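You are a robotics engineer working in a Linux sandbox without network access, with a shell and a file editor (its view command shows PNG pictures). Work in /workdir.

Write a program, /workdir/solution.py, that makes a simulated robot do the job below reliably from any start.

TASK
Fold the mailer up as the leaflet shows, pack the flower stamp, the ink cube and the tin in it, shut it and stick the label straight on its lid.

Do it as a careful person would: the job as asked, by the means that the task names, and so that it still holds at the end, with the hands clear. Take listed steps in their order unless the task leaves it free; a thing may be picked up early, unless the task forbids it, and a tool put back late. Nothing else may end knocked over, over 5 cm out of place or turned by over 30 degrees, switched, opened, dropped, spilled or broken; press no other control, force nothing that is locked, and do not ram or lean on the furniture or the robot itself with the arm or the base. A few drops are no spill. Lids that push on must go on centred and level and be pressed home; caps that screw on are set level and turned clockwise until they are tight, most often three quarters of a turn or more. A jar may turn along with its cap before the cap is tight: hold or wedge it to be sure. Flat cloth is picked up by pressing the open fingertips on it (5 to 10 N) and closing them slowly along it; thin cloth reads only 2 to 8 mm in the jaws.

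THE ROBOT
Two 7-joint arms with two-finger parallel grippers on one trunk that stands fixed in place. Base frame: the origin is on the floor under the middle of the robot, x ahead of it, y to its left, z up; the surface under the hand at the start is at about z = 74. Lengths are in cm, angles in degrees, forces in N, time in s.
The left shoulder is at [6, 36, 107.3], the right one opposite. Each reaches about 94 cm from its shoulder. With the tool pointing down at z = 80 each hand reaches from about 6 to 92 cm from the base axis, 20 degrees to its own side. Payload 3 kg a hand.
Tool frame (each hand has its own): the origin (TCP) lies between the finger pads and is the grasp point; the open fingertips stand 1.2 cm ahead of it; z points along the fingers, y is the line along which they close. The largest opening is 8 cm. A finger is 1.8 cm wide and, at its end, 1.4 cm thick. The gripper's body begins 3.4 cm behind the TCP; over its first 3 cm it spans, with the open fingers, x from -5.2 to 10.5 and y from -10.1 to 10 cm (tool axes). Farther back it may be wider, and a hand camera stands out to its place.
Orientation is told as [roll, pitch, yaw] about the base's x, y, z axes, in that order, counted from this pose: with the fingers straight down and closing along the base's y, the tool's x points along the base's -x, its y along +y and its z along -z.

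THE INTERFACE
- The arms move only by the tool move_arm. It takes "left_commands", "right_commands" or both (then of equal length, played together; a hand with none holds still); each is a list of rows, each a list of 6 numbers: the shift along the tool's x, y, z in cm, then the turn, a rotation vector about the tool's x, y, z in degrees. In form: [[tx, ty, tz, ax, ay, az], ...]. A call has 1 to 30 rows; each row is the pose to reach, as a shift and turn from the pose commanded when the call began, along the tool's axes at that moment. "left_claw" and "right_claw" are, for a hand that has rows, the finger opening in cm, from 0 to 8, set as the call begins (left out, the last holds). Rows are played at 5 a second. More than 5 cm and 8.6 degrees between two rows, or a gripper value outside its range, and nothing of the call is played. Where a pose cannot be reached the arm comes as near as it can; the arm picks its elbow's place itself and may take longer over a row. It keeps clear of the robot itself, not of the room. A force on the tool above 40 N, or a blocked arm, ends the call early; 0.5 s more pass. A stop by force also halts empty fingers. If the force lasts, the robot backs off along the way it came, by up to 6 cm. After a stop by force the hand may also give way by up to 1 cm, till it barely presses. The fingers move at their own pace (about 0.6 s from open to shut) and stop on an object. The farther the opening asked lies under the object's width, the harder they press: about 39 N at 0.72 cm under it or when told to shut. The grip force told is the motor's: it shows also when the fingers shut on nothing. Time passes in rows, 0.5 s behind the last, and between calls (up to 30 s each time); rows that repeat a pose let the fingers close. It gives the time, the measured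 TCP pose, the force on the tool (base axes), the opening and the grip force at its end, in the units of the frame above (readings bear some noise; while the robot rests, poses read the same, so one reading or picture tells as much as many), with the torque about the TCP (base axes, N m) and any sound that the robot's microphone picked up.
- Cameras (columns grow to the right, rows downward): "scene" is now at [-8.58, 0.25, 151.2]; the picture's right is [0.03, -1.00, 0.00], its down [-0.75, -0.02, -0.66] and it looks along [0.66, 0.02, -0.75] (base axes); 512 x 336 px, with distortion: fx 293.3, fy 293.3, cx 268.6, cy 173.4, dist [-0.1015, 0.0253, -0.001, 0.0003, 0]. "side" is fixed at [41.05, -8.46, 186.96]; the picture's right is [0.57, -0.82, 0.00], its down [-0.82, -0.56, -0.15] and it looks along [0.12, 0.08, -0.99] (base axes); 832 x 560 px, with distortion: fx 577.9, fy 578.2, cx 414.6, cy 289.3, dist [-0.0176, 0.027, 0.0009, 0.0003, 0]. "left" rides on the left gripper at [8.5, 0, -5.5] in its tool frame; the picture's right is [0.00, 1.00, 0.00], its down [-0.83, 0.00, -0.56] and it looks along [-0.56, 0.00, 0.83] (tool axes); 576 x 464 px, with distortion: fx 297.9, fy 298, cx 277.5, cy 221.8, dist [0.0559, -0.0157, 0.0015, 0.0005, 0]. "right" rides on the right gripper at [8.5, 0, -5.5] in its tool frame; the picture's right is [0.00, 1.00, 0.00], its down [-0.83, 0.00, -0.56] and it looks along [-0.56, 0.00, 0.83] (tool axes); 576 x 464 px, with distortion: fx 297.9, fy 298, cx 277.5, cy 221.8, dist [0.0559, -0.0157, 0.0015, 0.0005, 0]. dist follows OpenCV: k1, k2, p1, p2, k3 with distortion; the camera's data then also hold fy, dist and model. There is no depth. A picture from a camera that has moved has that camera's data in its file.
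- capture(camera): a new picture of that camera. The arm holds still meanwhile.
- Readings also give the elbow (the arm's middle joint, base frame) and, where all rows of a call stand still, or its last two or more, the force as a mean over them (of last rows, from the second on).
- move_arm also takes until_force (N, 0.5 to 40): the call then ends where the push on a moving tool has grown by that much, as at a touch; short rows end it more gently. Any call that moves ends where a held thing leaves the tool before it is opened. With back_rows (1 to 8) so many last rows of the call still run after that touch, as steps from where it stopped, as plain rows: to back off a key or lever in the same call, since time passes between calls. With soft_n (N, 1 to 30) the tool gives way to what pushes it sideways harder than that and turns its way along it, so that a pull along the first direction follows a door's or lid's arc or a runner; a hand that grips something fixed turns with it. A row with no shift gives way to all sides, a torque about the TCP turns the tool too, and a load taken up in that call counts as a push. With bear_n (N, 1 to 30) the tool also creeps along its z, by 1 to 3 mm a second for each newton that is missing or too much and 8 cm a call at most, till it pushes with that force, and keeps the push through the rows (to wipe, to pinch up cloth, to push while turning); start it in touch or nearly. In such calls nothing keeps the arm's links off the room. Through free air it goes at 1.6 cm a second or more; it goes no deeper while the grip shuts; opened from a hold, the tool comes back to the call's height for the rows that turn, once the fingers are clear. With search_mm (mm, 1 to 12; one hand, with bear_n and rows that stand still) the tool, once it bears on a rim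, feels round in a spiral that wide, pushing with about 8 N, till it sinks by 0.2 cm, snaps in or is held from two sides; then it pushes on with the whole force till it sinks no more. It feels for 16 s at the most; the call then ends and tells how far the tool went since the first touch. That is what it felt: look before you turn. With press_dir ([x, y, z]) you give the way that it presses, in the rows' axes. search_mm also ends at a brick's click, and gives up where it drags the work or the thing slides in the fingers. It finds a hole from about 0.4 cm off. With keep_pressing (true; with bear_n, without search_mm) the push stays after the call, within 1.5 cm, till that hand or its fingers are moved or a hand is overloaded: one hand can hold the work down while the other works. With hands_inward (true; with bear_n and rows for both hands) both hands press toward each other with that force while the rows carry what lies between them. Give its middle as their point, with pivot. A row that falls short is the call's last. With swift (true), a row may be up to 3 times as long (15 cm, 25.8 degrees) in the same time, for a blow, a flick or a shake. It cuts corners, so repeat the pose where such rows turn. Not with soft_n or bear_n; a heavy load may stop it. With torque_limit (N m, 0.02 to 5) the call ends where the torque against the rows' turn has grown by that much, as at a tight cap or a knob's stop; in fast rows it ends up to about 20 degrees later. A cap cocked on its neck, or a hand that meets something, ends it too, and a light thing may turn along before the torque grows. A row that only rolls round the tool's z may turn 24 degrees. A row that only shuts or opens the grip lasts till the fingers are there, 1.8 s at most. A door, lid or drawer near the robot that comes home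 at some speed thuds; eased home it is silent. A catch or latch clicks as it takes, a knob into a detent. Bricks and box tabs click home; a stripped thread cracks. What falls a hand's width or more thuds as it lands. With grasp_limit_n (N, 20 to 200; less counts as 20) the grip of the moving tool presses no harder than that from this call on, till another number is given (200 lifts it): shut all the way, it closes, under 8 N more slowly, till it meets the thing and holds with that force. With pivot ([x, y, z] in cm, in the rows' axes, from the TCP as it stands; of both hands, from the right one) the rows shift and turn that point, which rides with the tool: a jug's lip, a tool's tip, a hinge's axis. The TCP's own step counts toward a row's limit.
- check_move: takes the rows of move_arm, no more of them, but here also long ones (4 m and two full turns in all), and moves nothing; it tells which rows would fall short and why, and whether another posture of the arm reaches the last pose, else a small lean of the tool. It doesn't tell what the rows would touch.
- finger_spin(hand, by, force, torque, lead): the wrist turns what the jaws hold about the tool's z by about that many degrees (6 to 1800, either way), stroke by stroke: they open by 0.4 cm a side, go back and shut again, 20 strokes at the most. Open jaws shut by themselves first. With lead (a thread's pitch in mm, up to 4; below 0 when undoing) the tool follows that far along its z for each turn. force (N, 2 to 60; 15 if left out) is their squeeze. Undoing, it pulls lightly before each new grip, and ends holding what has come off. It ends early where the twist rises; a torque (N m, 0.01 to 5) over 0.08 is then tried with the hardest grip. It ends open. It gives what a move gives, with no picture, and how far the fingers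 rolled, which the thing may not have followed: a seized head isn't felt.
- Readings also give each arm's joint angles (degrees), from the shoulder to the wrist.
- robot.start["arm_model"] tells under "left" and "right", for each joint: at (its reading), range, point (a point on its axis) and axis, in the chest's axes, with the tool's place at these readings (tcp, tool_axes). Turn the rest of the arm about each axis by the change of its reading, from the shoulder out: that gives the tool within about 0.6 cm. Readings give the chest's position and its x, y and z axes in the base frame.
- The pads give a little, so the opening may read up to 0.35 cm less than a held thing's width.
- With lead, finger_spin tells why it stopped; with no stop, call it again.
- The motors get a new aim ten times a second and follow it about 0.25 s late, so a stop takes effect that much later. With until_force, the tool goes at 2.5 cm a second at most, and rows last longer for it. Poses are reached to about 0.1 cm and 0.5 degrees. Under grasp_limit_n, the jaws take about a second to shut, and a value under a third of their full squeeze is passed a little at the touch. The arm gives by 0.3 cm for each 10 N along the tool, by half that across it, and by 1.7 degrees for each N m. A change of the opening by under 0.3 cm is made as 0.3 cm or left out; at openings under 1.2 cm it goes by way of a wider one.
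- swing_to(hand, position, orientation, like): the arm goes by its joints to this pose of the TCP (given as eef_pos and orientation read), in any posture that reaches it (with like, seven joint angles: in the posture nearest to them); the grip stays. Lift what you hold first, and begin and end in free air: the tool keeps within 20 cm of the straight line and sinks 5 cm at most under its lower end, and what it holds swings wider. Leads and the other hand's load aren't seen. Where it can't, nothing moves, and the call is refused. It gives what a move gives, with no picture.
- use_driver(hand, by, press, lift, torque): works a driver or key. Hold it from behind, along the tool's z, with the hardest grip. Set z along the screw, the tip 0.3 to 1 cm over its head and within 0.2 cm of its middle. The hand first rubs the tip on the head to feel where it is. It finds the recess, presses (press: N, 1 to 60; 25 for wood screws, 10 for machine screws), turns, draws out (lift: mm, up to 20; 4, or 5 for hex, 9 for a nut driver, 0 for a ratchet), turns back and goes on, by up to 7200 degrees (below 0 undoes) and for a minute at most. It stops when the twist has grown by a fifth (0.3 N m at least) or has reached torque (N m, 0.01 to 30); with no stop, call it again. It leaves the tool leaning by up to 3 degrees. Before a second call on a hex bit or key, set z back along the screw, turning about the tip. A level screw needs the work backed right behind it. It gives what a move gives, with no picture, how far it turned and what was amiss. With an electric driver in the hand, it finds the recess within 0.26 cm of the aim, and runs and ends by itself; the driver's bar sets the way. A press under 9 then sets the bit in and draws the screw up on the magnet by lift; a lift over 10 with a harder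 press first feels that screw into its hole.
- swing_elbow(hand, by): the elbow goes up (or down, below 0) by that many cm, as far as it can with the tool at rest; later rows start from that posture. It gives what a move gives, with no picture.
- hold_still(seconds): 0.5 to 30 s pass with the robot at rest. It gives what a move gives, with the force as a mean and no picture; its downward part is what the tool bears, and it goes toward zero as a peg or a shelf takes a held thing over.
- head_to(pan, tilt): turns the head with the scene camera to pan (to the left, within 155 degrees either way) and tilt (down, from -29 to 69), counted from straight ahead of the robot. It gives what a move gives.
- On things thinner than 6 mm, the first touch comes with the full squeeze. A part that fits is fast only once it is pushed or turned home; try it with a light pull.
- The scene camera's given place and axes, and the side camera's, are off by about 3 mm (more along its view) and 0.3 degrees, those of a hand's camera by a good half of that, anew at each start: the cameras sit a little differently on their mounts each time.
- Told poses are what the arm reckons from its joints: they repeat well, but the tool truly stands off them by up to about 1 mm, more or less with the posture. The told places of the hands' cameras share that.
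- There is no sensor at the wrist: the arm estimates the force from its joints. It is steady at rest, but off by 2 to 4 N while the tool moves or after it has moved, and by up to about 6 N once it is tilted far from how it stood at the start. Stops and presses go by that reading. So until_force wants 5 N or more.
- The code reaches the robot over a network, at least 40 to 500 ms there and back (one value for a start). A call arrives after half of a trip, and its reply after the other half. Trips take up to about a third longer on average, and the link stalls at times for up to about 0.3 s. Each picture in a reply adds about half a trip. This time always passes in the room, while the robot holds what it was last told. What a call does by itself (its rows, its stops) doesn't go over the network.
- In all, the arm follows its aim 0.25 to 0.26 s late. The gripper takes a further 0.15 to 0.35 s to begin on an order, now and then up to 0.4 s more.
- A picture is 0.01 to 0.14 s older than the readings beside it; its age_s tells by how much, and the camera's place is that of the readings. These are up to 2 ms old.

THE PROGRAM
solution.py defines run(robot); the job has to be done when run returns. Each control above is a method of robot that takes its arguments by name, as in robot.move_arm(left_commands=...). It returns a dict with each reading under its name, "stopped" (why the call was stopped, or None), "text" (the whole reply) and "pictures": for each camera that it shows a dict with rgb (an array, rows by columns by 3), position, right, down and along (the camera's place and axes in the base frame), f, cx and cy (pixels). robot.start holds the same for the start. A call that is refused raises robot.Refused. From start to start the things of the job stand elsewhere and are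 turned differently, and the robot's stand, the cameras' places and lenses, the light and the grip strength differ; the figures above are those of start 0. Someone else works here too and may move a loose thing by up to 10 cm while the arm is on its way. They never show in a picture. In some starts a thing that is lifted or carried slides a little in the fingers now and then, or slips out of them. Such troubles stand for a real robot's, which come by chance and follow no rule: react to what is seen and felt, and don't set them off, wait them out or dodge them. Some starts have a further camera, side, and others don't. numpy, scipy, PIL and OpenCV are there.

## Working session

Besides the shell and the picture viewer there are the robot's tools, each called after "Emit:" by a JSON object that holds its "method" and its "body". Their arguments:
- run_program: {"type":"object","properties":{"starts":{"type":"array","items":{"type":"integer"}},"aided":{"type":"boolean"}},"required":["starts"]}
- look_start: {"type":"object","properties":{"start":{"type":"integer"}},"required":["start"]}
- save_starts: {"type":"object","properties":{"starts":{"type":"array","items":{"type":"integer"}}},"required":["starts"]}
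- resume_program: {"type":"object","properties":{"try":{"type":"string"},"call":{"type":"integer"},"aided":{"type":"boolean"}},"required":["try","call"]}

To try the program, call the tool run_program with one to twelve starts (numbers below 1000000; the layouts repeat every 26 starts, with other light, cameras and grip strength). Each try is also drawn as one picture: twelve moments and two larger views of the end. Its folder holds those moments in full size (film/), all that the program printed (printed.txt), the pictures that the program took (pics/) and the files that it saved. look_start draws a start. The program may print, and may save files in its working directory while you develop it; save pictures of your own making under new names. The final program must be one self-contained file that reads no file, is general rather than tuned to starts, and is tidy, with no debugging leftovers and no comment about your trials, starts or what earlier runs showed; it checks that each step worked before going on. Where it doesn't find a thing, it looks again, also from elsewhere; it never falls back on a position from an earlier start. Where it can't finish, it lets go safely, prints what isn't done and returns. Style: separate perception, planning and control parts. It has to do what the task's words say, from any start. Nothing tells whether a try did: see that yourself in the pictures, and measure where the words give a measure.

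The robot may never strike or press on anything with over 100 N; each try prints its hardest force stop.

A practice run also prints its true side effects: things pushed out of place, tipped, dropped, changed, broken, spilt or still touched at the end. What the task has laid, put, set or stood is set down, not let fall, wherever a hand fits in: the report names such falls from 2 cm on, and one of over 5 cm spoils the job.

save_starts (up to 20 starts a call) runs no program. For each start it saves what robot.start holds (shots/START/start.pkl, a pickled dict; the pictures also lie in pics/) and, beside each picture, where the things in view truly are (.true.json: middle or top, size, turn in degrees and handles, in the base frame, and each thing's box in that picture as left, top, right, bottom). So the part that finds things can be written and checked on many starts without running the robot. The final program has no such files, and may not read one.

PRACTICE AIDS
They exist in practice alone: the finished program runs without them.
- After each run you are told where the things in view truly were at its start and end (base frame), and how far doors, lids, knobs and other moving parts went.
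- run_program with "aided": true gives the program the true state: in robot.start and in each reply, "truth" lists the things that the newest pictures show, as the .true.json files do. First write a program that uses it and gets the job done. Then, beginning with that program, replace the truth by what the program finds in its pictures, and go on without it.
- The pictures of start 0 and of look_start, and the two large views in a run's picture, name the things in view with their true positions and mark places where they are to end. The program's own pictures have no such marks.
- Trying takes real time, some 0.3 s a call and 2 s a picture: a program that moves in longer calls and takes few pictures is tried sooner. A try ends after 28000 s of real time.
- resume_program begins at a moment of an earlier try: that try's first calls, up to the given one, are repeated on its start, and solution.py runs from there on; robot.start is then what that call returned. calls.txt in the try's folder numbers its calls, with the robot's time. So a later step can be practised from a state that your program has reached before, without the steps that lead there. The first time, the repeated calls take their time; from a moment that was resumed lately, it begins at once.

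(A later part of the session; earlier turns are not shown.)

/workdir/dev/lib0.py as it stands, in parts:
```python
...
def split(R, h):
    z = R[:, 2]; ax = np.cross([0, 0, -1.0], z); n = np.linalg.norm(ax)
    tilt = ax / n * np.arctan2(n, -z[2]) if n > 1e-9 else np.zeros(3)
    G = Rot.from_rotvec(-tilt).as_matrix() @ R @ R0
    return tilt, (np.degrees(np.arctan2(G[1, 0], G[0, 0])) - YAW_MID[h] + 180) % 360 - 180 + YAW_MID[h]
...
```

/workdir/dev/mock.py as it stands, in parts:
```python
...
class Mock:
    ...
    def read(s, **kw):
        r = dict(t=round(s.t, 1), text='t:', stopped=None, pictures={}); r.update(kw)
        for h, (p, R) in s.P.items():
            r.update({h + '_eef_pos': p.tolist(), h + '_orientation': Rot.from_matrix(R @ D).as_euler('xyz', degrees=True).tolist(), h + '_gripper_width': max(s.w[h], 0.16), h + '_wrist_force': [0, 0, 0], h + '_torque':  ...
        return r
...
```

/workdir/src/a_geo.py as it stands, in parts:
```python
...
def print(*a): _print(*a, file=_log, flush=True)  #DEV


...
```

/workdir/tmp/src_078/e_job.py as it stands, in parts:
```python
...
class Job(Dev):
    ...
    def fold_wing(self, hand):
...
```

```bash
cd /workdir; grep -n "    def " src/e_job.py; awk '/    def fold_wing/,/    def .*label/' src/e_job.py | grep -v "#DEV" | head -230
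```

```text
16:    def __init__(self, robot):
24:    def go(self, hand, *poses, **options):
27:    def go_both(self, ways, claws=None):
30:    def here(self, hand):
33:    def aside(self, hand, like=None):
36:    def swing_aside(self, hand, like=None):
42:    def go_aside(self, hand, *poses, like=None, **options):
52:    def from_aside(self, hand, *poses, spread=SPREAD, **options):
58:    def let_go(self, hand):
62:    def draw_back(self):
73:    def persist(self, failure, attempt, worked, tries=3):
88:    def view(self, camera):
93:    def seek(self, name, find):
103:    def refit(self, cameras, guesses=({},)):
112:    def look(self, *guesses):
119:    def look_round(self, *guesses):
124:    def seen_folded(self, name, least, expected, failed):
128:    def survey(self):
142:    def see_board(self):
149:    def clear_board(self):
172:    def hold_flap(self, hand):
179:    def hold_wall(self, hand):
187:    def leave_wall(self, hand):
192:    def hold_against(self, worker):
196:    def slide_box(self, hand, goal):
211:    def move_box(self, hand, goal):
212:        def arrived():
221:    def feel_edge(self, hand, on_edge, length, inward, force):
243:    def lift_edge(self, hand, up, behind, over):
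253:    def lift_front(self, force):
268:    def raise_front(self):
273:    def take_front(self, lean):
291:    def leave_front(self, grip):
297:    def draw_blank(self, grip, goal):
303:    def place_blank(self):
307:        def attempt():
313:        def arrived():
320:    def crease_back(self):
339:    def raise_back(self):
340:        def risen():
346:    def overfold_front(self):
360:    def overfold_back(self):
377:    def stand_walls(self):
384:    def crease_ear(self, hand, wall):
392:    def crease_ears(self, hand):
407:    def right_walls(self, hand):
417:    def fold_ears(self, hand):
420:        def folded():
428:    def lift_flap(self, hand, force):
432:        def on_edge(out, height):
448:    def pinch_inner_wall(self, hand, *way):
456:    def draw_side_up(self, hand, depth):
467:    def raise_by_inner_wall(self, hand):
474:    def raise_buckled_side(self, hand):
484:    def raise_side(self, hand):
487:        def attempt():
497:        def stands():
500:        def risen():
507:    def roll_side(self, hand):
524:    def rock_side(self, hand, clicks):
546:    def lock_side(self, hand):
550:        def attempt():
554:        def locked():
563:    def fold_side(self, hand):
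572:    def see_item(self, name, near, reach):
578:    def locate(self, name, middle):
589:    def has(self, name):
592:    def take(self, name, item, crosswise):
616:    def set_in(self, name):
622:        def carry(*poses, step):
643:    def pack_item(self, name):
666:    def sweep_wing(self, hand):
680:    def fold_wing(self, hand):
683:        def folded():
689:    def open_lid(self):
702:    def fold_tuck(self):
720:    def check_tuck(self):
726:    def lower_lid(self):
743:    def hand_over_lid(self):
752:    def press_lid(self):
762:    def shut_lid(self):
763:        def attempt():
777:        def shut():
786:    def see_label(self):
798:    def reach_label(self, label, grasp):
818:    def peel_label(self, label, grasp):
831:    def fetch_label(self):
847:    def lay_label(self, grasp):
874:    def check_label(self, hand):
887:    def fold_mailer(self):
898:    def pack(self):
908:    def shut(self):
914:    def stick_label(self):
919:    def give_up(self):
    def fold_wing(self, hand):
        wing = f'{hand} wing'

        def folded():
            self.look_round({wing: 85, 'lid': 0}, {wing: 25, 'lid': 0})
            return self.angles[wing] > 70

        self.persist(f"the lid's {wing} is not folded in", lambda: self.sweep_wing(hand), folded)

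    def open_lid(self):
        """Stands a half shut lid up again, so that its tuck flap can be folded anew."""
        start, *way = opening_way('left', self.angles['lid'], self.angles['tuck'])
        self.hold_wall('right')
        self.from_aside('left', start.shifted(vec(-10, 5, 12)), start.shifted(5 * Z), start, claw=0)
        self.go('left', *way, step=1.2)
        self.arms.wait(CREASE_TIME)
        self.go('left', *way[-2:-7:-1], way[-7].shifted(vec(0, -1, 4.5)), step=2)
        self.look_round(*[{'lid': a, 'tuck': b} for a, b in ((10, 45), (10, 5), (40, 45))])

    def fold_tuck(self):
        lid, tuck = self.angles['lid'], self.angles['tuck']
        if tuck < 20:
            (start, *tilt), onto_edge = tilting_ways('left', tuck)
            self.from_aside('left', start.shifted(vec(-14, -3, 5)), start.shifted(5 * Z), start, claw=0)
            self.go('left', *tilt)
        else:
            onto_edge = [on_tuck('left', lid, tuck, 16)]
            start = onto_edge[0].backed(2)
            self.from_aside('left', start.shifted(vec(-14, 0, 3)), start.shifted(3 * Z), start, claw=0)
        self.go('left', *onto_edge, step=0.3, swing=2)
        self.go('left', *creasing_way('left', min(tuck, 85)), step=0.5, swing=3)

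    def check_tuck(self):
        folded, *unfolded = [{'lid': lid, 'tuck': tuck} for lid, tuck in ((13, 96), (36, 2), (8, 2), (60, 40))]
        if likeliest(self.view('scene'), self.box, self.angles, [folded, *unfolded]) != folded:
            raise Trouble('the tuck flap has slipped off the fingertips')

    def lower_lid(self):
        """Lowers the lid by its folded tuck flap, till the flap is well inside the front wall."""
        folding, leading, passing = tucking_ways('left')
        self.check_tuck()
        self.go('left', *folding, step=0.6, swing=5)
        for pose in leading:            # the flap follows the finger a little late
            self.go('left', pose, step=0.5)
        self.go('left', *passing[:2], step=0.3)
        if self.go('left', *passing[2:], step=0.3, until_force=14):
            raise Trouble('the tuck flap stands on the front wall')

    def hand_over_lid(self):
        """Moves the hand that held the side wall onto the lid, so that the other can let go of it."""
        held, tucking = self.here('right'), self.here('left')
        self.go('right', held.shifted(vec(0.6, 0, 1.1)), held.shifted(vec(1.8, 0, 2.2)), step=1)
        over = on_lid('right', 72)
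        self.go('right', held.shifted(vec(1.8, 2, 6)), over.shifted(2.5 * Z), over, on_lid('right', 78), step=2)
        self.go_aside('left', *[tucking.shifted(v) for v in ((0, -0.5, 2), (-1, 0, 6), (-5, 7, 11))])

    def press_lid(self):
        self.go('right', *[on_lid('right', angle) for angle in steps(78, 86, 2)])
        self.arms.bear('right', 12, 10)
        self.arms.hold_down('right', 12)
        self.arms.wait(CREASE_TIME)
        self.let_go('right')

    def shut_lid(self):
        def attempt():
            lid, tuck = self.angles['lid'], self.angles.setdefault('tuck', 0)
            if lid > 60 and tuck > 85:          # the flap is inside, but the lid has risen again
                way = [on_lid('right', angle) for angle in steps(50, 78, 5)]
                self.from_aside('right', on_lid('right', 55).shifted(vec(6, 0, 6)), *way, claw=0)
            else:
                if lid > 22:
                    self.open_lid()
                self.hold_wall('right')
                self.fold_tuck()
                self.lower_lid()
                self.hand_over_lid()
            self.press_lid()

        def shut():
            self.angles['back'] = 90
            self.look_round(*[{'lid': a, 'tuck': b} for a, b in ((90, 90), (68, 105), (50, 52), (10, 3))])
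            return self.angles['lid'] > 80

        self.persist('the lid does not stay shut', attempt, shut, tries=4)

    # --- The label

    def see_label(self):
```

```bash
cd /workdir; grep -n "def wing_\|^def \|^[A-Z_]* *=" src/bd_poses.py; awk '/^def wing/,/^def label/' src/bd_poses.py | head -120
```

```text
7:SIDE = {'left': -1.0, 'right': 1.0}         # along the blank's x, as it lies for the work
8:EAR_OPENING = 6.0
9:FLAP = 6.3                                  # from a side flap's edge to the crease that it is lifted round
11:LID_TOP = HEIGHT + 0.2
12:CREASING = (22, 13, 13), (17, 28, 16), (12, 45, 16), (9, 62, 16), (8, 80, 16), (9, 97, 16)     # lid, tuck flap, hand's lean
13:LABEL_LEAN = 52                             # as flat as the table lets the hand lie
14:LABEL_X = 2.0                               # the leaflet shows the label this far right of the lid's middle
15:PEEL_BAR = -1.35                            # where the label leaves the feeder, from the label's middle
16:LABEL_POSTURES = (('left', (60, 55, -4, 75, -65, 35, 15), (64, 20, -9, 135, -100, 33, 58)),     # at the feeder, over the lid
22:def looking(target, camera, height, slant):
27:def side_views(box):
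32:def waiting_pose(box, hand, like):
39:def board_hold(board):
45:def edge_ways(on_edge, length, beyond, floor, last):
59:def front_lift(box):
75:def front_grip(lean):
80:def carried_base(grip, angle):
85:def back_hold():
89:def flap_hold(hand):
95:def front_push(angle, opening):
103:def behind_tuck(angle):
110:def back_push(angle):
115:def down_the_back():
121:def ear_push(hand, wall, angle):
142:def behind_wing(hand, angle):
149:def before_front(hand, gap, height=4.2):
154:def wall_finger(hand, out, height, opening=0.0, lean=0.0, across=THICK):
161:def behind_side(hand, out, height, opening, lean=0.0):
166:def side_push(hand, angle):
171:def inner_grip(hand, angle, depth):
181:def unbending_way(hand):
191:def wall_hold(hand):
198:def off_wall(hand):
203:def searching_pose(near, box):
209:def item_grip(name, item, crosswise):
220:def beside_box(height):
225:def in_box(name):
231:def over_base(point):
235:def wing_push(hand, angle):
244:def on_tuck(hand, lid, tuck, lean, along=TUCK, across=-0.05):
251:def tilting_ways(hand, tuck):
257:def creasing_way(hand, tuck):
262:def opening_way(hand, lid, tuck):
271:def tucking_ways(hand):
284:def on_lid(hand, angle):
290:def over_label(point, skew):
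296:def label_pinch(label, skew, height, along=-2.6):
300:def label_peel(label, skew, length):
306:def label_laid(skew, height):
312:def label_swings(label, box, skew):
317:def label_grasps(limbs, label, box):
330:def label_pin(hand):
def wing_push(hand, angle):
    """A finger behind a wing of the upright lid, which gives way a little."""
    s, a = SIDE[hand], np.radians(angle)
    give = np.interp(angle, [0, 20, 50, 90, 120, 150], [0, 0.8, 0.6, 0, -0.4, -1.0])
    radius = np.interp(angle, [0, 60, 90, 120], [4.3, 4.3, 4.6, 4.3])
    point = vec(s * (WING_X + radius * np.cos(a)), DEPTH - radius * np.sin(a) - give, HEIGHT + 5.5)
    return tool(point, -Y, (s * 75, 0), at=(FINGER * np.interp(angle, [70, 110], [1, -1]), -s * THICK, TIP))


def on_tuck(hand, lid, tuck, lean, along=TUCK, across=-0.05):
    """Shut jaws on the tuck flap, `along` from its crease. The fingertips touch it `across` behind their middle."""
    s = SIDE[hand]
    point = on_panel({'back': 90, 'lid': lid, 'tuck': tuck}, 'tuck', s * 3.3, 23.51 + along, -CARD / 2)
    return tool(point, s * X, (0, -lean), at=(0, -s * across, TIP))


def tilting_ways(hand, tuck):
    """Two ways for a tuck flap that is about flat. The first tilts the upright lid, the second ends on the flap's edge."""
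    return ([on_tuck(hand, lid, tuck + max(lid / 5, 0), 0, TUCK - 1, -THICK) for lid in steps(-21, 27, 6)],
            [on_tuck(hand, 24, tuck + 4, 8)])


def creasing_way(hand, tuck):
    """Folds the tuck flap on from that angle, by pushing its edge toward the lid's hinge."""
    return [on_tuck(hand, *fold) for fold in CREASING if fold[1] > tuck + 8]


def opening_way(hand, lid, tuck):
    """The side of a finger against the tuck flap's edge. It raises a half shut lid so far that it springs back to upright."""
    def against_edge(angle):
        lean, depth = np.interp(angle, [-30, 30, 55], [5, 16, 12]), np.interp(angle, [-30, 60], [2.0, 2.8])
        return on_tuck(hand, angle, tuck, lean, TUCK, THICK).backed(-depth).shifted(-2 * SIDE[hand] * X)

    return [righted(against_edge(lid).shifted(-1.2 * Y), 0.6), *map(against_edge, steps(lid, -32, 7))]


def tucking_ways(hand):
    """Three ways that lower the lid. On the first the fingertips fold the flap further, on the second they lead it inside
    the front wall. On the last they pass down outside that wall, while the gripper's body bears on the lid."""
    def poses(*folds):
        return [on_tuck(hand, *fold, THICK).shifted(0.25 * Y) for fold in folds]

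    s = SIDE[hand]
    return (poses((15, 108, 10, 3.9), (20, 112, -5, 3.8), (30, 113, -20, 3.7), (38, 113, -13, 3.6), (46, 114, -7, 3.4)),
            poses((54, 116, -2, 3.2), (60, 116, 0, 3.0), (66, 112, 0, 2.8), (73, 103, 0, 2.7)),
            [tool((s * 3.3, -DEPTH - out, height), s * X, at=(0, -s * THICK, TIP))
             for out, height in ((-0.5, 6.55), (0.65, 6.5), (0.9, 5.3), (1.5, 3.8))])


def on_lid(hand, angle):
    s = SIDE[hand]
    point = on_panel({'back': 90, 'lid': angle}, 'lid', s * 6.6, 20.0, -CARD / 2)
    return tool(point, s * X, (s * 28, 0), at=(FINGER, s * THICK, TIP))


def over_label(point, skew):
    """Jaws on a label that runs along y, leaning toward its near end and turned sideways in their own plane by `skew`."""
    pose = tool(point, -X, (0, -LABEL_LEAN), at=(0, 0, TIP))
    return pose.turned(np.asarray(point, float), pose.R[:, 1], skew)


def label_pinch(label, skew, height, along=-2.6):
```

```bash
cd /workdir; sed -n 660,688p src/e_job.py; sed -n 16,125p src/e_job.py | grep -v "#DEV"; sed -n 172,220p src/e_job.py | grep -v "#DEV"; sed -n 887,935p src/e_job.py
```

```text
            elif (misses := misses + 1) > 2:
                break
        return False

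    # --- The lid

    def sweep_wing(self, hand):
        """Sweeps a wing of the upright lid inward from the side, far enough to spring back square."""
        s, start, end = SIDE[hand], wing_push(hand, -25), wing_push(hand, 85)
        self.hold_wall(OTHER[hand])
        self.trace('to wing', hand)  #DEV
        self.from_aside(hand, start.shifted(vec(s * 5, -2, 8)), start.shifted(s * 4 * X), start, spread=0, claw=0)
        self.go(hand, *[wing_push(hand, a) for a in steps(-25, 155, 6)], step=1.5)
        self.arms.wait(CREASE_TIME)
        self.trace('wing 155', hand)  #DEV
        self.go(hand, *[wing_push(hand, a) for a in steps(155, 85, 14)], end.shifted(s * 3 * X), step=1.5)
        self.go_aside(hand, end.shifted(vec(s * 6, -2, 7)))
        self.leave_wall(OTHER[hand])
        self.trace('wing done', hand)  #DEV

    def fold_wing(self, hand):
        wing = f'{hand} wing'

        def folded():
            self.look_round({wing: 85, 'lid': 0}, {wing: 25, 'lid': 0})
            return self.angles[wing] > 70

        self.persist(f"the lid's {wing} is not folded in", lambda: self.sweep_wing(hand), folded)

    def __init__(self, robot):
        self.arms = Arms(robot)
        self.correction = Pose()                # of the scene camera's pose
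        self.room = self.board = self.label = None
        self.box, self.angles = None, {}        # the mailer's pose and folds

    # --- Moving

    def go(self, hand, *poses, **options):
        return self.arms.go(hand, *[self.box @ pose for pose in poses], **options)

    def go_both(self, ways, claws=None):
        self.arms.move({hand: [self.box @ pose for pose in way] for hand, way in ways.items()}, claws)

    def here(self, hand):
        return self.box.inverse() @ self.arms.aim[hand]

    def aside(self, hand, like=None):
        return waiting_pose(self.box, hand, like or self.here(hand))

    def swing_aside(self, hand, like=None):
        """Takes a hand aside by its joints or, if no way is found for that, by rows."""
        arms, pose = self.arms, self.box @ self.aside(hand, like)
        if not any(arms.swing(hand, pose, arms.limbs[hand].posture(pose, spread)) for spread in (SPREAD, 0, SPREAD / 2)):
            self.go(hand, self.aside(hand))

    def go_aside(self, hand, *poses, like=None, **options):
        """Goes through these poses to the hand's place aside. An arm that winds itself up in free air goes on by its joints."""
        try:
            self.go(hand, *poses, self.aside(hand, like), **options)
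        except Trouble:
            if self.here(hand).p[2] < FREE_AIR:
                raise
            self.swing_aside(hand, like)

    def from_aside(self, hand, *poses, spread=SPREAD, **options):
        """Goes through these poses by way of the hand's place aside, where it turns as the last of them is."""
        self.go_aside(hand, like=poses[-1], **options)
        self.arms.set_elbow(hand, spread, rise=11 * (self.angles.get('back', 0) > 35))      # over the upright lid
        self.go(hand, *poses, **options)

    def let_go(self, hand):
        self.arms.lift_off(hand)
        self.go_aside(hand, self.here(hand).shifted(10 * Z))

    def draw_back(self):
        """Lets go of any card in the jaws and takes both hands aside, the one that holds the work down last."""
        for hand in sorted(OUTWARD, key=lambda hand: hand in self.arms.pressing):
            if CARD / 2 < self.arms.opening(hand) < 1.2:
                self.arms.grip(hand, 3, grasp_limit_n=200)
            if self.here(hand).p[2] < 20:
                with suppress(Trouble):         # the way up may be barred
                    self.arms.lift_off(hand)
                    self.arms.shift(hand, 10 * Z)
                self.go_aside(hand)

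    def persist(self, failure, attempt, worked, tries=3):
        """Makes attempts till a check shows that one has worked."""
        for _ in range(tries):
            try:
                attempt()
            except Trouble:
                self.draw_back()
            if worked():
                return
        raise Trouble(failure)

    # --- Looking

    def view(self, camera):
        picture = self.arms.picture(camera)
        return View(picture, self.correction if camera == 'scene' else Pose())

    def seek(self, name, find):
        """Looks for a thing with the scene camera, turning the head if need be."""
        for head in (None, (15, 50), (-15, 50), (0, 54)):
            if head:
                self.arms.turn_head(*head)
            found = find(self.view('scene'))
            if found:
                return found
        raise Trouble(f'the {name} was not found')

    def refit(self, cameras, guesses=({},)):
        """Reads the mailer's pose anew, with the back wall's lean and the folds that are guessed at. Returns the mismatch."""
        free = sorted({*guesses[0], *({'back'} & {*self.angles})})
        views = [self.view(camera) for camera in cameras]
        self.box, self.angles, mismatch = track_mailer(views, self.box, self.angles, free, guesses)
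        return mismatch

    def look(self, *guesses):
        """Looks at the mailer with the scene camera and, if that doesn't show it well, with all cameras."""
        before = self.box, self.angles
        if self.refit(['scene'], guesses or [{}]) > POOR_FIT:
            self.box, self.angles = before
            self.look_round(*guesses)

    def look_round(self, *guesses):
        self.draw_back()
        self.arms.move(side_views(self.box), {hand: 8 for hand in OUTWARD})
        self.refit(['scene', *OUTWARD], guesses or [{}])

    def seen_folded(self, name, least, expected, failed):
        self.look({name: expected}, {name: failed})
    def hold_flap(self, hand):
        """Holds the blank by the flat side flap on the hand's side."""
        if hand not in self.arms.pressing:
            hold = flap_hold(hand)
            self.from_aside(hand, hold.shifted(12 * Z), hold, claw=5.5)
            self.arms.press_down(hand, HOLD)

    def hold_wall(self, hand):
        """Holds the box by pressing on the top of a finished side wall."""
        if hand not in self.arms.pressing:
            hold = wall_hold(hand)
            self.from_aside(hand, off_wall(hand), hold, claw=0)
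            self.arms.press_down(hand, HOLD)

    def leave_wall(self, hand):
        if hand in self.arms.pressing:
            self.arms.lift_off(hand)
            self.go_aside(hand, off_wall(hand))

    def hold_against(self, worker):
        """The other hand holds the work while this one folds its side. The left side is folded first."""
        self.hold_flap('right') if worker == 'left' else self.hold_wall('left')

    def slide_box(self, hand, goal):
        """Draws the box to a new place by a finished side wall."""
        grip = wall_finger(hand, WIDTH - 0.235, 4.6, across=0)
        outside = grip.shifted(vec(SIDE[hand] * 10, -2, 9))
        self.from_aside(hand, outside, grip.shifted(6 * Z), grip, claw=4)
        self.go(hand, grip, grip, grip, claw=0)
        if self.arms.opening(hand) < CARD:
            raise Trouble('the side wall is not in the jaws')
        self.arms.go(hand, goal @ grip.shifted(0.1 * Z), goal @ grip, step=2, swing=4)
        self.box = goal
        self.go(hand, grip, grip, grip, claw=4)
        self.go_aside(hand, grip.shifted(6 * Z), outside)

    def move_box(self, hand, goal):
        def arrived():
            self.look()
            return self.box.near(goal, 2, 5)

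        if not self.box.near(goal, 1.5, 4):
            self.persist('the box could not be moved', lambda: self.slide_box(hand, goal), arrived)

    # --- Lifting a flat panel

    def fold_mailer(self):
        self.survey()
        self.clear_board()
        self.raise_front()
        self.place_blank()
        self.raise_back()
        self.stand_walls()
        self.fold_side('left')
        self.move_box('left', self.room.places()[1])
        self.fold_side('right')

    def pack(self):
        self.move_box('right', self.room.packing_place(self.box, self.room.items))
        self.items = list(ITEMS)  #DEV
        for name in [name for name in ITEMS if not self.pack_item(name)]:       # its neighbours are out of the way by now
            if not self.pack_item(name):
                raise Trouble(f'the {name} could not be packed')
        self.items = 0  #DEV
        self.go_aside('left')
        self.look()

    def shut(self):
        self.move_box('right', self.room.places()[1])
        self.fold_wing('right')
        self.fold_wing('left')
        self.shut_lid()

    def stick_label(self):
        grasp = self.fetch_label()
        self.lay_label(grasp)
        self.check_label(OTHER[grasp.hand])

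    def give_up(self):
        """Sets down what the left hand may carry, and takes both hands off the work."""
        arms = self.arms
        if any(self.has(name) for name in ITEMS) and arms.gripping('left'):
            arms.shift('left', (TABLE + 1.9 - arms.aim['left'].p[2]) * Z, step=0.5, until_force=8)
            arms.grip('left', arms.opening('left') + 1.5)
        if self.box is not None:
            self.draw_back()
```

```bash
cd /workdir; for d in runs/07[4579]_start*; do [ -f $d/log.txt ] || continue; python3 - $d <<'E'
import sys,re
d=sys.argv[1]
t=open(d+'/log.txt').read()
i=t.find("== fold_wing('right')"); j=t.find('== shut_lid')
if i<0: sys.exit()
seg=t[i:j]
out=[]
for l in seg.split('\n'):
    if 'wall held' in l or 'wing done' in l:
        m=re.search(r'\(([-\d.]+),([-\d.]+),[-\d.]+ (-?\d+)',l)
        out.append(('H' if 'held' in l else 'D')+(f"({m[1]},{m[2]},{m[3]})" if m else '?'))
    if l.strip().startswith('look'):
        out.append(' '.join(re.findall(r'[LR]w=\S+',l)))
    if 'RETRY' in l: out.append('RETRY')
print(d[5:],' '.join(out))
E
done
```

```text
077_start183 H(47.2,10.9,-87) D(47.3,10.8,-86) Rw=97/99 H(47.3,10.8,-86) D(47.4,11.0,-86) Lw=107/100
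077_start184 H(46.6,4.3,-88) D(47.0,4.5,-86) Rw=99/99 H(47.0,4.5,-86) D(47.1,4.5,-86) Lw=97/100
077_start185 H(45.9,-2.0,-90) D(46.0,-2.1,-90) Rw=101/99 H(46.0,-2.1,-90) D(45.9,-1.9,-89) Lw=96/99
077_start186 H(46.2,0.6,-90) D(46.4,0.6,-89) Rw=100/99 H(46.4,0.6,-89) D(46.4,0.7,-89) Lw=98/100
077_start189 H(47.0,11.6,-90) D(46.9,11.4,-91) Rw=103/95 H(46.9,11.4,-91) D(46.8,11.6,-90) Lw=103/100
077_start191 H(44.8,11.1,-90) D(45.0,10.9,-89) Rw=103/99 H(45.0,10.9,-89) D(45.1,11.1,-89) Lw=105/100
077_start192 H(47.3,0.5,-87) D(47.7,0.3,-85) Rw=100/98 H(47.7,0.3,-85) D(47.8,0.4,-87) Lw=101/100
077_start193 H(46.6,0.6,-90) D(47.2,0.6,-86) Rw=102/98 H(47.2,0.6,-86) D(47.3,0.7,-87) Lw=98/100
077_start196 H(45.7,2.9,-89) D(46.1,2.9,-86) Rw=99/98 H(46.1,2.9,-86) D(46.1,3.0,-86) Lw=110/100
077_start197 H(45.8,1.0,-90) D(45.9,0.9,-90) Rw=100/100 H(45.9,0.9,-90) D(45.9,1.0,-90) Lw=102/100
077_start199 H(46.6,1.0,-88) D(46.6,0.9,-88) Rw=106/99 H(46.6,0.9,-88) D(46.8,1.0,-89) Lw=102/99
077_start200 H(46.8,11.5,-90) D(46.8,11.4,-90) Rw=108/99 H(46.8,11.4,-90) D(46.8,11.5,-90) Lw=104/100
079_start2601 H(45.7,11.4,-87) D(45.8,11.4,-87) Rw=105/100 H(45.8,11.4,-87) D(45.8,11.5,-86) Lw=102/99
079_start2602 H(46.8,4.1,-87) D(47.0,4.1,-85) Rw=103/99 H(47.0,4.1,-85) D(50.7,2.9,-110) Lw=77/74
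079_start2603 H(45.7,-1.9,-90) D(46.0,-2.0,-88) Rw=110/99 H(46.0,-2.0,-88) D(46.0,-1.8,-88) Lw=98/100
079_start2607 H(46.8,11.0,-90) D(46.8,10.9,-90) Rw=99/98 H(46.8,10.9,-90) D(46.8,11.1,-90) Lw=101/99
079_start2609 H(46.4,12.0,-90) D(46.4,11.8,-90) Rw=95/99 H(46.4,11.8,-90) D(46.4,12.0,-90) Lw=104/100
079_start2610 H(47.3,0.7,-88) D(47.6,0.7,-86) Rw=101/99 H(47.6,0.7,-86) D(47.7,0.7,-87) Lw=99/99
079_start2611 H(46.8,1.0,-90) D(46.8,0.9,-90) Rw=99/100 H(46.8,0.9,-90) D(46.9,1.0,-90) Lw=102/100
079_start2614 H(46.3,2.8,-88) D(46.5,2.7,-87) Rw=107/99 H(46.5,2.7,-87) D(46.4,2.9,-87) Lw=105/99
079_start2615 H(46.1,0.7,-88) D(46.1,0.6,-88) Rw=101/99 H(46.1,0.6,-88) D(46.2,0.7,-89) Lw=100/100
079_start2619 H(46.9,7.6,-90) D(46.9,7.5,-90) Rw=102/98 H(46.9,7.5,-90) D(46.9,7.7,-90) Lw=109/98
079_start2623 H(46.8,17.1,-96) D(46.7,16.9,-97) Rw=102/97 H(46.7,16.9,-97) D(46.8,17.0,-98) Lw=102/100
079_start2624 H(46.9,0.5,-90) D(47.0,0.5,-89) Rw=113/100 H(47.0,0.5,-89) D(47.0,0.6,-89) Lw=102/100
```

```bash
cd /workdir; sed -n '290,320p' runs/079_start2602/calls.txt | cut -c1-260; head -c 600 runs/079_start2602/states.txt; ls runs/079_start2602/film runs/079_start2602/pics | head -90 | tr '\n' ' '
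```

```text
290 671.0 s move_arm
291 671.9 s move_arm
292 674.0 s move_arm
293 677.3 s move_arm
294 677.5 s capture
295 677.8 s capture
296 678.2 s capture
297 683.4 s move_arm
298 684.8 s move_arm
299 689.1 s swing_to
300 691.6 s move_arm
301 695.5 s move_arm
302 697.1 s move_arm
303 700.4 s move_arm
304 701.7 s move_arm
305 706.4 s swing_to
306 709.8 s move_arm
307 716.5 s move_arm
308 723.2 s hold_still
309 725.2 s move_arm
310 728.5 s move_arm
311 729.4 s move_arm
312 731.5 s move_arm
313 734.8 s move_arm
314 735.0 s capture
315 735.3 s capture
316 735.6 s capture
317 744.9 s move_arm
318 746.1 s swing_elbow
319 748.5 s move_arm
320 752.8 s move_arm
(10, 'clear_board', {'box': [51.452, 3.175, 74.0, 0.0, 0.0, -1.401343], 'board': [52.0, 34.4, 74.9, 0.0, 0.0, 2.024582], 'label': [61.8, -33.8, 81.5, 0.0, 0.0, -1.291544], 'correction': [-0.081, -0.228, -0.544, -0.001168, 0.009366, -0.000557], 'span': (33.5, 82.5), 'angles': {}, 'pressing': {}})
(10, 'raise_front', {'box': [51.452, 3.175, 74.0, 0.0, 0.0, -1.401343], 'board': [52.0, 34.4, 74.9, 0.0, 0.0, 2.024582], 'label': [61.8, -33.8, 81.5, 0.0, 0.0, -1.291544], 'correction': [-0.081, -0.228, -0.544, -0.001168, 0.009366, -0.000557], 'span': (33.5, 82.5), 'angles': {}, 'pressing': {}})
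(29, 'runs/079_start2602/film: 00_0s.png 01_33s.png 02_85s.png 03_137s.png 04_204s.png 05_312s.png 06_483s.png 07_566s.png 08_666s.png 09_773s.png 10_869s.png 11_943s.png  runs/079_start2602/pics: 000_left.json 000_left.png 000_right.json 000_right.png 000_scene.json 000_scene.png 000_side.json 000_side.png 002_scene.json 002_scene.png 004_left.json 004_left.png 005_right.json 005_right.png 006_scene.json 006_scene.png 008_scene.json 008_scene.png 009_scene.json 009_scene.png 010_scene.json 010_scene.png 036_scene.json 036_scene.png 048_scene.json 048_scene.png 049_scene.json 049_scene.png 073_scene.json 073_scene.png 090_scene.json 090_scene.png 105_scene.json 105_scene.png 141_scene.json 141_scene.png 188_scene.json 188_scene.png 195_scene.json 195_scene.png 217_scene.json 217_scene.png 266_scene.json 266_scene.png 268_left.json 268_left.png 270_left.json 270_left.png 274_scene.json 274_scene.png 283_left.json 283_left.png 285_left.json 285_left.png 289_scene.json 289_scene.png 299_left.json 299_left.png 301_left.json 301_left.png 305_scene.json 305_scene.png 314_scene.json 314_scene.png 331_scene.json 331_scene.png 332_left.json 332_left.png 333_right.json 333_right.png 352_scene.json 352_scene.png 353_left.json 353_left.png 354_right.json 
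```

```bash
cd /workdir; W=220 ./L2 079 2602 "== pack" | sed -n 1,60p | grep -v mismatch | cut -c1-220 | head -44; echo; W=220 ./L2 079 2614 "== fold_wing('right')" | head -22
```

```text
== pack call 230
554 to flower stamp:tin[-33.6  14.8   1.7]/0/-157 ink[-30.3   7.3   1.8]/0/-163 flo[-26.9  -0.3   1.8]/0/-153 None 
   see 19 flower stamp (array([0. , 0.1]), np.float64(-0.0)) 
559 hover:tin[-33.6  14.8   1.7]/0/-157 ink[-30.3   7.3   1.8]/0/-163 flo[-26.9  -0.3   1.8]/0/-153 None  | l p=[-27.04  -0.27   5.72] F=[ 1.7 -0.2 -0.2] w=7.66 q=[-75  45  68 148 -77  42  88]
   see 20 flower stamp (array([-0.1,  0.1]), np.float64(-0.0)) 
563 gripped:tin[-33.6  14.8   1.7]/0/-157 ink[-30.3   7.3   1.8]/0/-163 flo[-27.1  -0.4   1.8]/0/-153 None  | l p=[-27.11  -0.34   2.75] F=[ 1.  -0.2 -1.3] w=4.9 q=[-70  47  62 146 -82  41  91]
565 beside:tin[-33.6  14.8   1.7]/0/-157 ink[-30.3   7.3   1.8]/0/-163 flo[-25.5  -3.5   4.7]/0/-179 None  | l p=[-25.53  -3.5    5.65] F=[ 0.5 -0.  -2.5] w=4.9 q=[-77  45  70 153 -81  42  66]
   look 21 err [0.01 0.32] 0.7/88
574 opened:tin[-33.6  14.8   1.7]/0/-157 ink[-30.3   7.2   1.8]/0/-163 flo[ 2.2 -2.9  1.1]/0/-180 None  | l p=[ 2.17 -2.95  3.13] F=[ 0.2 -0.  -0.9] w=5.91 q=[-23  56  60 127 -75  48  91]
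578 to ink cube:tin[-33.6  14.8   1.7]/0/-157 ink[-30.3   7.2   1.8]/0/-163 flo[ 2.2 -2.9  1.1]/0/-180 None 
   see 22 ink cube (array([-0.1,  0.3]), np.float64(2.0)) 
584 hover:tin[-33.6  14.8   1.7]/0/-157 ink[-30.3   7.2   1.8]/0/-163 flo[ 2.2 -2.9  1.1]/0/-180 None  | l p=[-30.59   7.17   5.79] F=[ 0.3 -0.6  0.3] w=5.91 q=[-79  65  73 135 -83  61 -16]
   see 23 ink cube (array([0. , 0.4]), np.float64(0.0)) 
588 gripped:tin[-33.6  14.8   1.7]/0/-157 ink[-30.4   7.3   1.8]/0/-161 flo[ 2.2 -2.9  1.1]/0/-180 None  | l p=[-30.77   7.22   2.83] F=[ 0.7 -0.2 -1.3] w=3.31 q=[-76  67  68 134 -87  59 -15]
591 beside:tin[-33.6  14.8   1.7]/0/-157 ink[-25.5  -3.1   4.7]/1/-91 flo[ 2.2 -2.9  1.1]/0/-180 None  | l p=[-25.48  -3.51   5.69] F=[ 0.4  0.3 -0.6] w=3.31 q=[-83  60  74 152 -88  57  67]
   look 24 err [-0.01  0.33] 0.7/89
599 opened:tin[-33.6  14.8   1.7]/0/-157 ink[-3.  -2.6  1.1]/0/-91 flo[ 2.5 -3.   1.1]/0/-180 None  | l p=[-3.1  -2.96  3.2 ] F=[-0.9  0.7  1.9] w=4.3 q=[-39  66  68 133 -86  58  90]
603 to tin:tin[-33.6  14.8   1.7]/0/-157 ink[-3.1 -2.6  1.1]/0/-91 flo[ 2.5 -3.   1.1]/0/-180 None 
   elbow l 73 55.0 55 [-0.04 -0.01 -0.04]
   see 25 tin (array([-0.1,  0.1]), np.float64(-26.0)) 
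609 hover:tin[-33.6  14.8   1.7]/0/-157 ink[-3.1 -2.6  1.1]/0/-91 flo[ 2.5 -3.   1.1]/0/-180 None  | l p=[-33.75  14.69   5.66] F=[-1.1  0.6  0.6] w=7.02 q=[-68  58  64 122 -71  53   1]
   see 26 tin (array([0. , 0.2]), np.float64(-26.0)) 
614 gripped:tin[-33.8  14.9   1.8]/0/-157 ink[-3.1 -2.6  1.1]/0/-91 flo[ 2.5 -3.   1.1]/0/-180 None  | l p=[-33.89  14.81   2.63] F=[ 0.7  0.3 -0.6] w=4.28 q=[-65  60  60 120 -74  51   1]
616 beside:tin[-25.5  -3.3   4.8]/1/-114 ink[-3.1 -2.6  1.1]/0/-91 flo[ 2.5 -3.   1.1]/0/-180 None  | l p=[-25.52  -3.51   5.7 ] F=[ 0.1  0.7 -1.3] w=4.28 q=[-76  42  69 153 -78  40  65]
   look 27 err [0.01 0.42] 0.1/89
624 opened:tin[-0.8  1.6  1. ]/0/-114 ink[-3.3 -2.5  1.1]/0/-90 flo[ 2.3 -2.8  1.1]/0/-179 None  | l p=[-0.84  1.24  3.39] F=[ 0.9 -0.1 -0.6] w=5.27 q=[-25  52  57 127 -83  45  95]
   look 28 err [-0.    0.32] 0.3/89
== move_box('right',job.room.plac call 278
== fold_wing('right') call 278
641 wall held: (46.8,4.1,0.1 -87 0) Lt=87 Li=92 Rt=88 | l p=[-9.37 -3.64  7.27] F=[-2.2  1.8 19.3] w=0.0 q=[-71  79  64 147 -94  30   4]
641 to wing: (46.8,4.1,0.1 -87 0) Lt=87 Li=92 Rt=88 | r p=[28.54 -0.77 21.94] F=[-1.2  0.9  1.1] w=3.01 H=19 q=[-81  58 100 142 -61  71  57]
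   swung 649.1 r None [ 14 -19   0 139   0  59  11] [ 14 -19   0 139   0  59  11]
666 wing 155: (47.0,4.1,0.1 -85 0) Lt=87 Li=92 Rt=88 Rw=168 | r p=[ 4.71  4.16 13.4 ] F=[-0.6 -3.1  0.5] w=0.0 H=20 q=[ 25  28  -3 126 101  69 -63]
674 wing done: (47.0,4.1,0.1 -85 0) Lt=87 Rt=88 Rw=99 | r p=[29.02 -0.77 21.98] F=[-0.  -0.3 -0.5] w=0.0 q=[ 13  -9   1 148   0  41  10]
   look 31 err [0.16 0.36] -0.4/89 lid=3/4 Rw=103/99
== fold_wing('left') call 296
   swung 689.1 r None [-85  57 115 135 -49  82 -16] [-86  57 115 135 -49  82 -16]
697 wall held: (47.0,4.1,0.1 -85 0) lid=4 Lt=87 Rt=88 Rw=99 | r p=[ 9.46 -3.76  7.07] F=[ 0.1 -2.1 19.2] w=0.0 q=[-53  74  63 138 -83  24   1]
697 to wing: (47.0,4.1,0.1 -85 0) lid=4 Lt=87 Rt=88 Rw=99 | l p=[-17.71   5.1   28.11] F=[ 1.5 -0.2 -1.3] w=8.0 H=19 q=[-74  57 104 132 -56  78 -31]
   swung 706.4 l None [  4 -21   0 141   0  60   8] [  3 -21   0 141   0  60   8]
723 wing 155: (50.7,2.9,0.1 -110 0) lid=9 Lt=87 Li=92 Lw=74 Rt=88 Ri=92 Rw=99 | l p=[-4.59  4.28 13.5 ] F=[1.5 1.1 0.1] w=0.0 q=[ 21  22  -8 136 103  72 -67]
732 wing done: (50.7,2.9,0.1 -110 0) Lt=87 Lw=74 Rt=88 Ri=92 Rw=99 | l p=[-28.88   3.01  22.05] F=[-0.4 -0.8 -0.6] w=0.0 q=[  2 -11   1 150   0  41   8]
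   look 34 err [0.06 0.36] 0.4 B=92/89 Lw=77/74 lid=7/9
== shut_lid call 316

== fold_wing('right') call 285
612 wall held: (46.3,2.8,0.1 -88 0) Lt=87 Li=92 | l p=[-9.37 -3.64  7.19] F=[ 1.9  0.2 19.3] w=0.0 q=[-70  81  64 146 -95  32   5]
612 to wing: (46.3,2.8,0.1 -88 0) Lt=87 Li=92 | r p=[28.87  0.25 21.93] F=[ 1.1  0.6 -1.4] w=3.04 H=19 q=[-84  57 100 142 -60  70  55]
   swung 618.3 r None [ 13 -19   0 140   0  59  10] [ 12 -20   0 140   0  59  10]
635 wing 155: (46.5,2.7,0.1 -87 0) Lt=87 Li=92 Rw=168 | r p=[ 4.6   4.03 13.24] F=[ 3.3 -1.9  0. ] w=0.0 H=20 q=[ 25  26  -4 128 101  70 -64]
643 wing done: (46.5,2.7,0.1 -87 0) Lt=87 Rw=99 | r p=[29.02  0.21 21.93] F=[ 1.   0.5 -0.2] w=0.0 q=[ 11  -9   1 148   0  42   9]
   mismatch [0.127, 0.128]
   look 32 err [-0.04  0.18] 0.8 B=92/89 lid=1/4 Rw=107/99
== fold_wing('left') call 303
   swung 656.5 r None [-87  57 116 135 -49  82 -16] [-88  57 116 135 -49  82 -17]
664 wall held: (46.5,2.7,0.1 -87 0) lid=4 Rw=99 | r p=[ 9.43 -3.64  7.2 ] F=[ 2.2 -1.2 19.4] w=0.0 q=[-55  73  63 140 -85  24   2]
664 to wing: (46.5,2.7,0.1 -87 0) lid=4 Rw=99 | l p=[-17.74   5.04  28.04] F=[ 1.9  1.1 -1.1] w=7.99 H=19 q=[-73  58 105 132 -57  79 -29]
   swung 673.2 l None [  5 -21   0 141   0  60   9] [  5 -21   0 141   0  60   9]
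690 wing 155: (46.5,2.8,0.1 -87 0) lid=-3 Lt=87 Lw=169 Rw=99 | l p=[-4.67  4.24 13.39] F=[2.  2.5 4.2] w=0.0 H=22 q=[ 23  22  -8 136 103  71 -67]
697 wing done: (46.4,2.9,0.1 -87 0) Lt=87 Li=92 Lw=99 Rw=99 | l p=[-28.85   3.33  21.95] F=[ 2.  -1.   0.6] w=0.0 q=[  4 -11   1 150   0  41   9]
   mismatch [0.083, 0.082]
   look 35 err [-0.01  0.24] 0.7 B=92/90 Lw=105/99 lid=-1/2
== shut_lid call 323
713 wall held: (46.5,2.9,0.1 -87 0) lid=2 Lt=87 Rw=99 | r p=[ 9.26 -3.65  7.35] F=[ 3.8 -4.1 20.2] w=0.0 q=[-54  72  63 140 -84  23   2]
713 to lid: (46.5,2.9,0.1 -87 0) lid=2 Lt=87 Rw=99 | l p=[-17.44   5.19  27.96] F=[ 0.7  1.2 -0.5] w=7.99 H=20 q=[ 18  -9   0 137   0  51 -71]
   swung 720.5 l None [-97  57 117 137 -49  82 -40] [-97  58 117 137 -49  82 -40]
725 lid 27: (46.5,2.9,0.1 -87 0) lid=25 tuck=4 Lw=99 Rw=99 | l p=[-3.35 -0.34 21.74] F=[ 1.1  1.8 -0.9] w=0.0 H=19 q=[-49  43  90 131 -51  61 -14]
```

```bash
cd /workdir; for s in 2601 2603 2607 2609 2610 2611 2614 2615 2619 2623 2624; do echo "-- $s"; awk '/^==/{st=$0} /RETRY|TROUBLE|SLIPPED|UNWIND|label at|efused|>>.*(limit| N ;| N  \(|reach|block|thud)/{print st " | " $0}' runs/079_start$s/log.txt | cut -c1-250; done
```

```text
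-- 2601
== stick_label call 357 |    label at (array([-0.12,  0.46,  0.  ]), np.float64(1.5000000000000167))
-- 2603
== stick_label call 373 |    label at (array([-0.1,  0.2,  0. ]), np.float64(-8.117746732838925e-15))
-- 2607
== pack call 245 | 620 SLIPPED:tin[-26.3  -3.    0.8]/0/-158 ink[-3.1 -2.5  1.1]/0/-179 flo[ 2.3 -2.7  1.1]/0/-179 None  | l p=[-25.57  -2.88   5.66] F=[ 0.2 -2.1 -0.7] w=0.0 q=[-78  55  73 150 -85  52  64]
== stick_label call 392 |    label at (array([ 0.1 , -0.15,  0.  ]), np.float64(-1.3300262812165462e-14))
-- 2609
== clear_board call 10 |    >> 34.1 c17 ['stopped in row 10 (left hand):  40 N ; ']
== clear_board call 10 |    >> 38.8 c21 ['stopped in row 2 (right hand):  40 N ; ']
== pack call 251 | 669 SLIPPED:tin[-25.1  -9.8   1.7]/0/11 ink[-25.6  -2.5   1.8]/0/76 flo[ 2.2 -3.1  1.1]/0/0 None  | l p=[-25.48  -3.48   5.77] F=[-1.1 -0.2  0.2] w=2.32 q=[-92  61  75 153 -88  57  60]
== stick_label call 394 |    refused Refused: it found no way there; nothing moved left [  51   -5  -11  159 -118   35   59] [-105   59  102  144  -62   71   37] [40.2  12.81 89.94] [48.   40.85 96.  ]
== stick_label call 394 |    label at (array([ 0.15, -0.05,  0.  ]), np.float64(0.9999999999999944))
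-- 2610
== raise_front call 10 |    RETRY the front wall did not rise
== stick_label call 368 |    label at (array([0.36, 0.34, 0.  ]), np.float64(-1.942023217231107e-15))
-- 2611
== raise_front call 25 |    >> 69.7 c38 ['stopped in row 8 (right hand):  40 N ; ']
== raise_front call 25 |    RETRY the front wall did not rise
== stick_label call 404 |    label at (array([0.09, 0.25, 0.  ]), np.float64(0.9999999999999853))
-- 2614
== stick_label call 355 |    label at (array([ 0.09, -0.16,  0.  ]), np.float64(-4.071054246657405e-15))
-- 2615
== stick_label call 349 |    label at (array([-0.05,  0.1 ,  0.  ]), np.float64(0.4999999999999887))
-- 2619
== raise_front call 25 |    RETRY the front wall did not rise
== raise_front call 25 |    >> 99.8 c49 ['stopped in row 15 (right hand):  40 N ; ']
== raise_front call 25 |    >> 101.2 c50 ['stopped in row 4 (right hand):  40 N ; ']
== raise_front call 25 |    >> 101.9 c51 ['stopped in row 1 (right hand):  40 N ; ']
== raise_front call 25 |    >> 106.9 c54 ['stopped in row 15 (right hand):  40 N ; ']
== stick_label call 403 |    label at (array([0.1, 0.2, 0. ]), np.float64(0.4999999999999977))
-- 2623
== stick_label call 379 |    label at (array([-0.44, -0.11,  0.  ]), np.float64(-2.000000000000006))
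-- 2624
== raise_front call 25 |    >> 80.4 c38 ['stopped in row 3 (left hand):  40 N ; ']
== stick_label call 381 |    label at (array([-0.05,  0.15,  0.  ]), np.float64(-3.15241791707559e-15))
```

```bash
cd /workdir; for s in runs/077_start*; do echo "-- $s"; awk '/^==/{st=$0} /RETRY|TROUBLE|SLIPPED|UNWIND|efused|>>.*(limit| N ;| N  \(|reach|block|thud)/{print st " | " $0}' $s/log.txt | cut -c1-220; done
```

```text
-- runs/077_start183
== fold_side('right') call 166 |    TROUBLE ['persist', 'attempt', 'raise_by_inner_wall', 'pinch_inner_wall', '<run_path>.Trouble: the inner wall is not in the jaws'] [[-87, 82, 65, 150, -83, 39, -16], [-31, 59, 67, 126,
== fold_side('right') call 166 |    RETRY the right side did not rise
-- runs/077_start184
-- runs/077_start185
-- runs/077_start186
== stand_walls call 61 |    RETRY the front wall does not stand
== stick_label call 375 |    >> 865.9 c392 ['stopped in row 9 (left hand):  40 N  (hand on the other arm); ']
-- runs/077_start189
-- runs/077_start191
== clear_board call 10 |    >> 31.6 c17 ['stopped in row 10 (left hand):  40 N ; ']
== clear_board call 10 |    >> 36.2 c21 ['stopped in row 2 (right hand):  40 N ; ']
== raise_front call 29 |    RETRY the front wall did not rise
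== raise_front call 29 |    RETRY the front wall did not rise
-- runs/077_start192
-- runs/077_start193
-- runs/077_start196
== raise_front call 10 |    >> 33.0 c17 ['stopped in row 15 (right hand):  40 N ; ']
-- runs/077_start197
== pack call 240 | 573 SLIPPED:tin[-24.   20.3   1.7]/0/57 ink[-30.9  24.8   1.8]/0/51 flo[-35.6  23.6   1.8]/0/83 None  | l p=[-34.28  19.41   5.79] F=[ 0.1 -0.7 -0.4] w=1.44 q=[-63  71  70 112 -78  65 -37]
== pack call 240 | 617 SLIPPED:tin[-23.9  20.3   1.7]/0/57 ink[-18.2  -3.8   0.9]/0/89 flo[ 2.2 -2.7  1.1]/0/179 None  | l p=[-13.42  -3.67   9.6 ] F=[-1.5  1.5 -1.4] w=0.0 q=[-53  44  76 145 -68  47  78]
-- runs/077_start199
-- runs/077_start200
```

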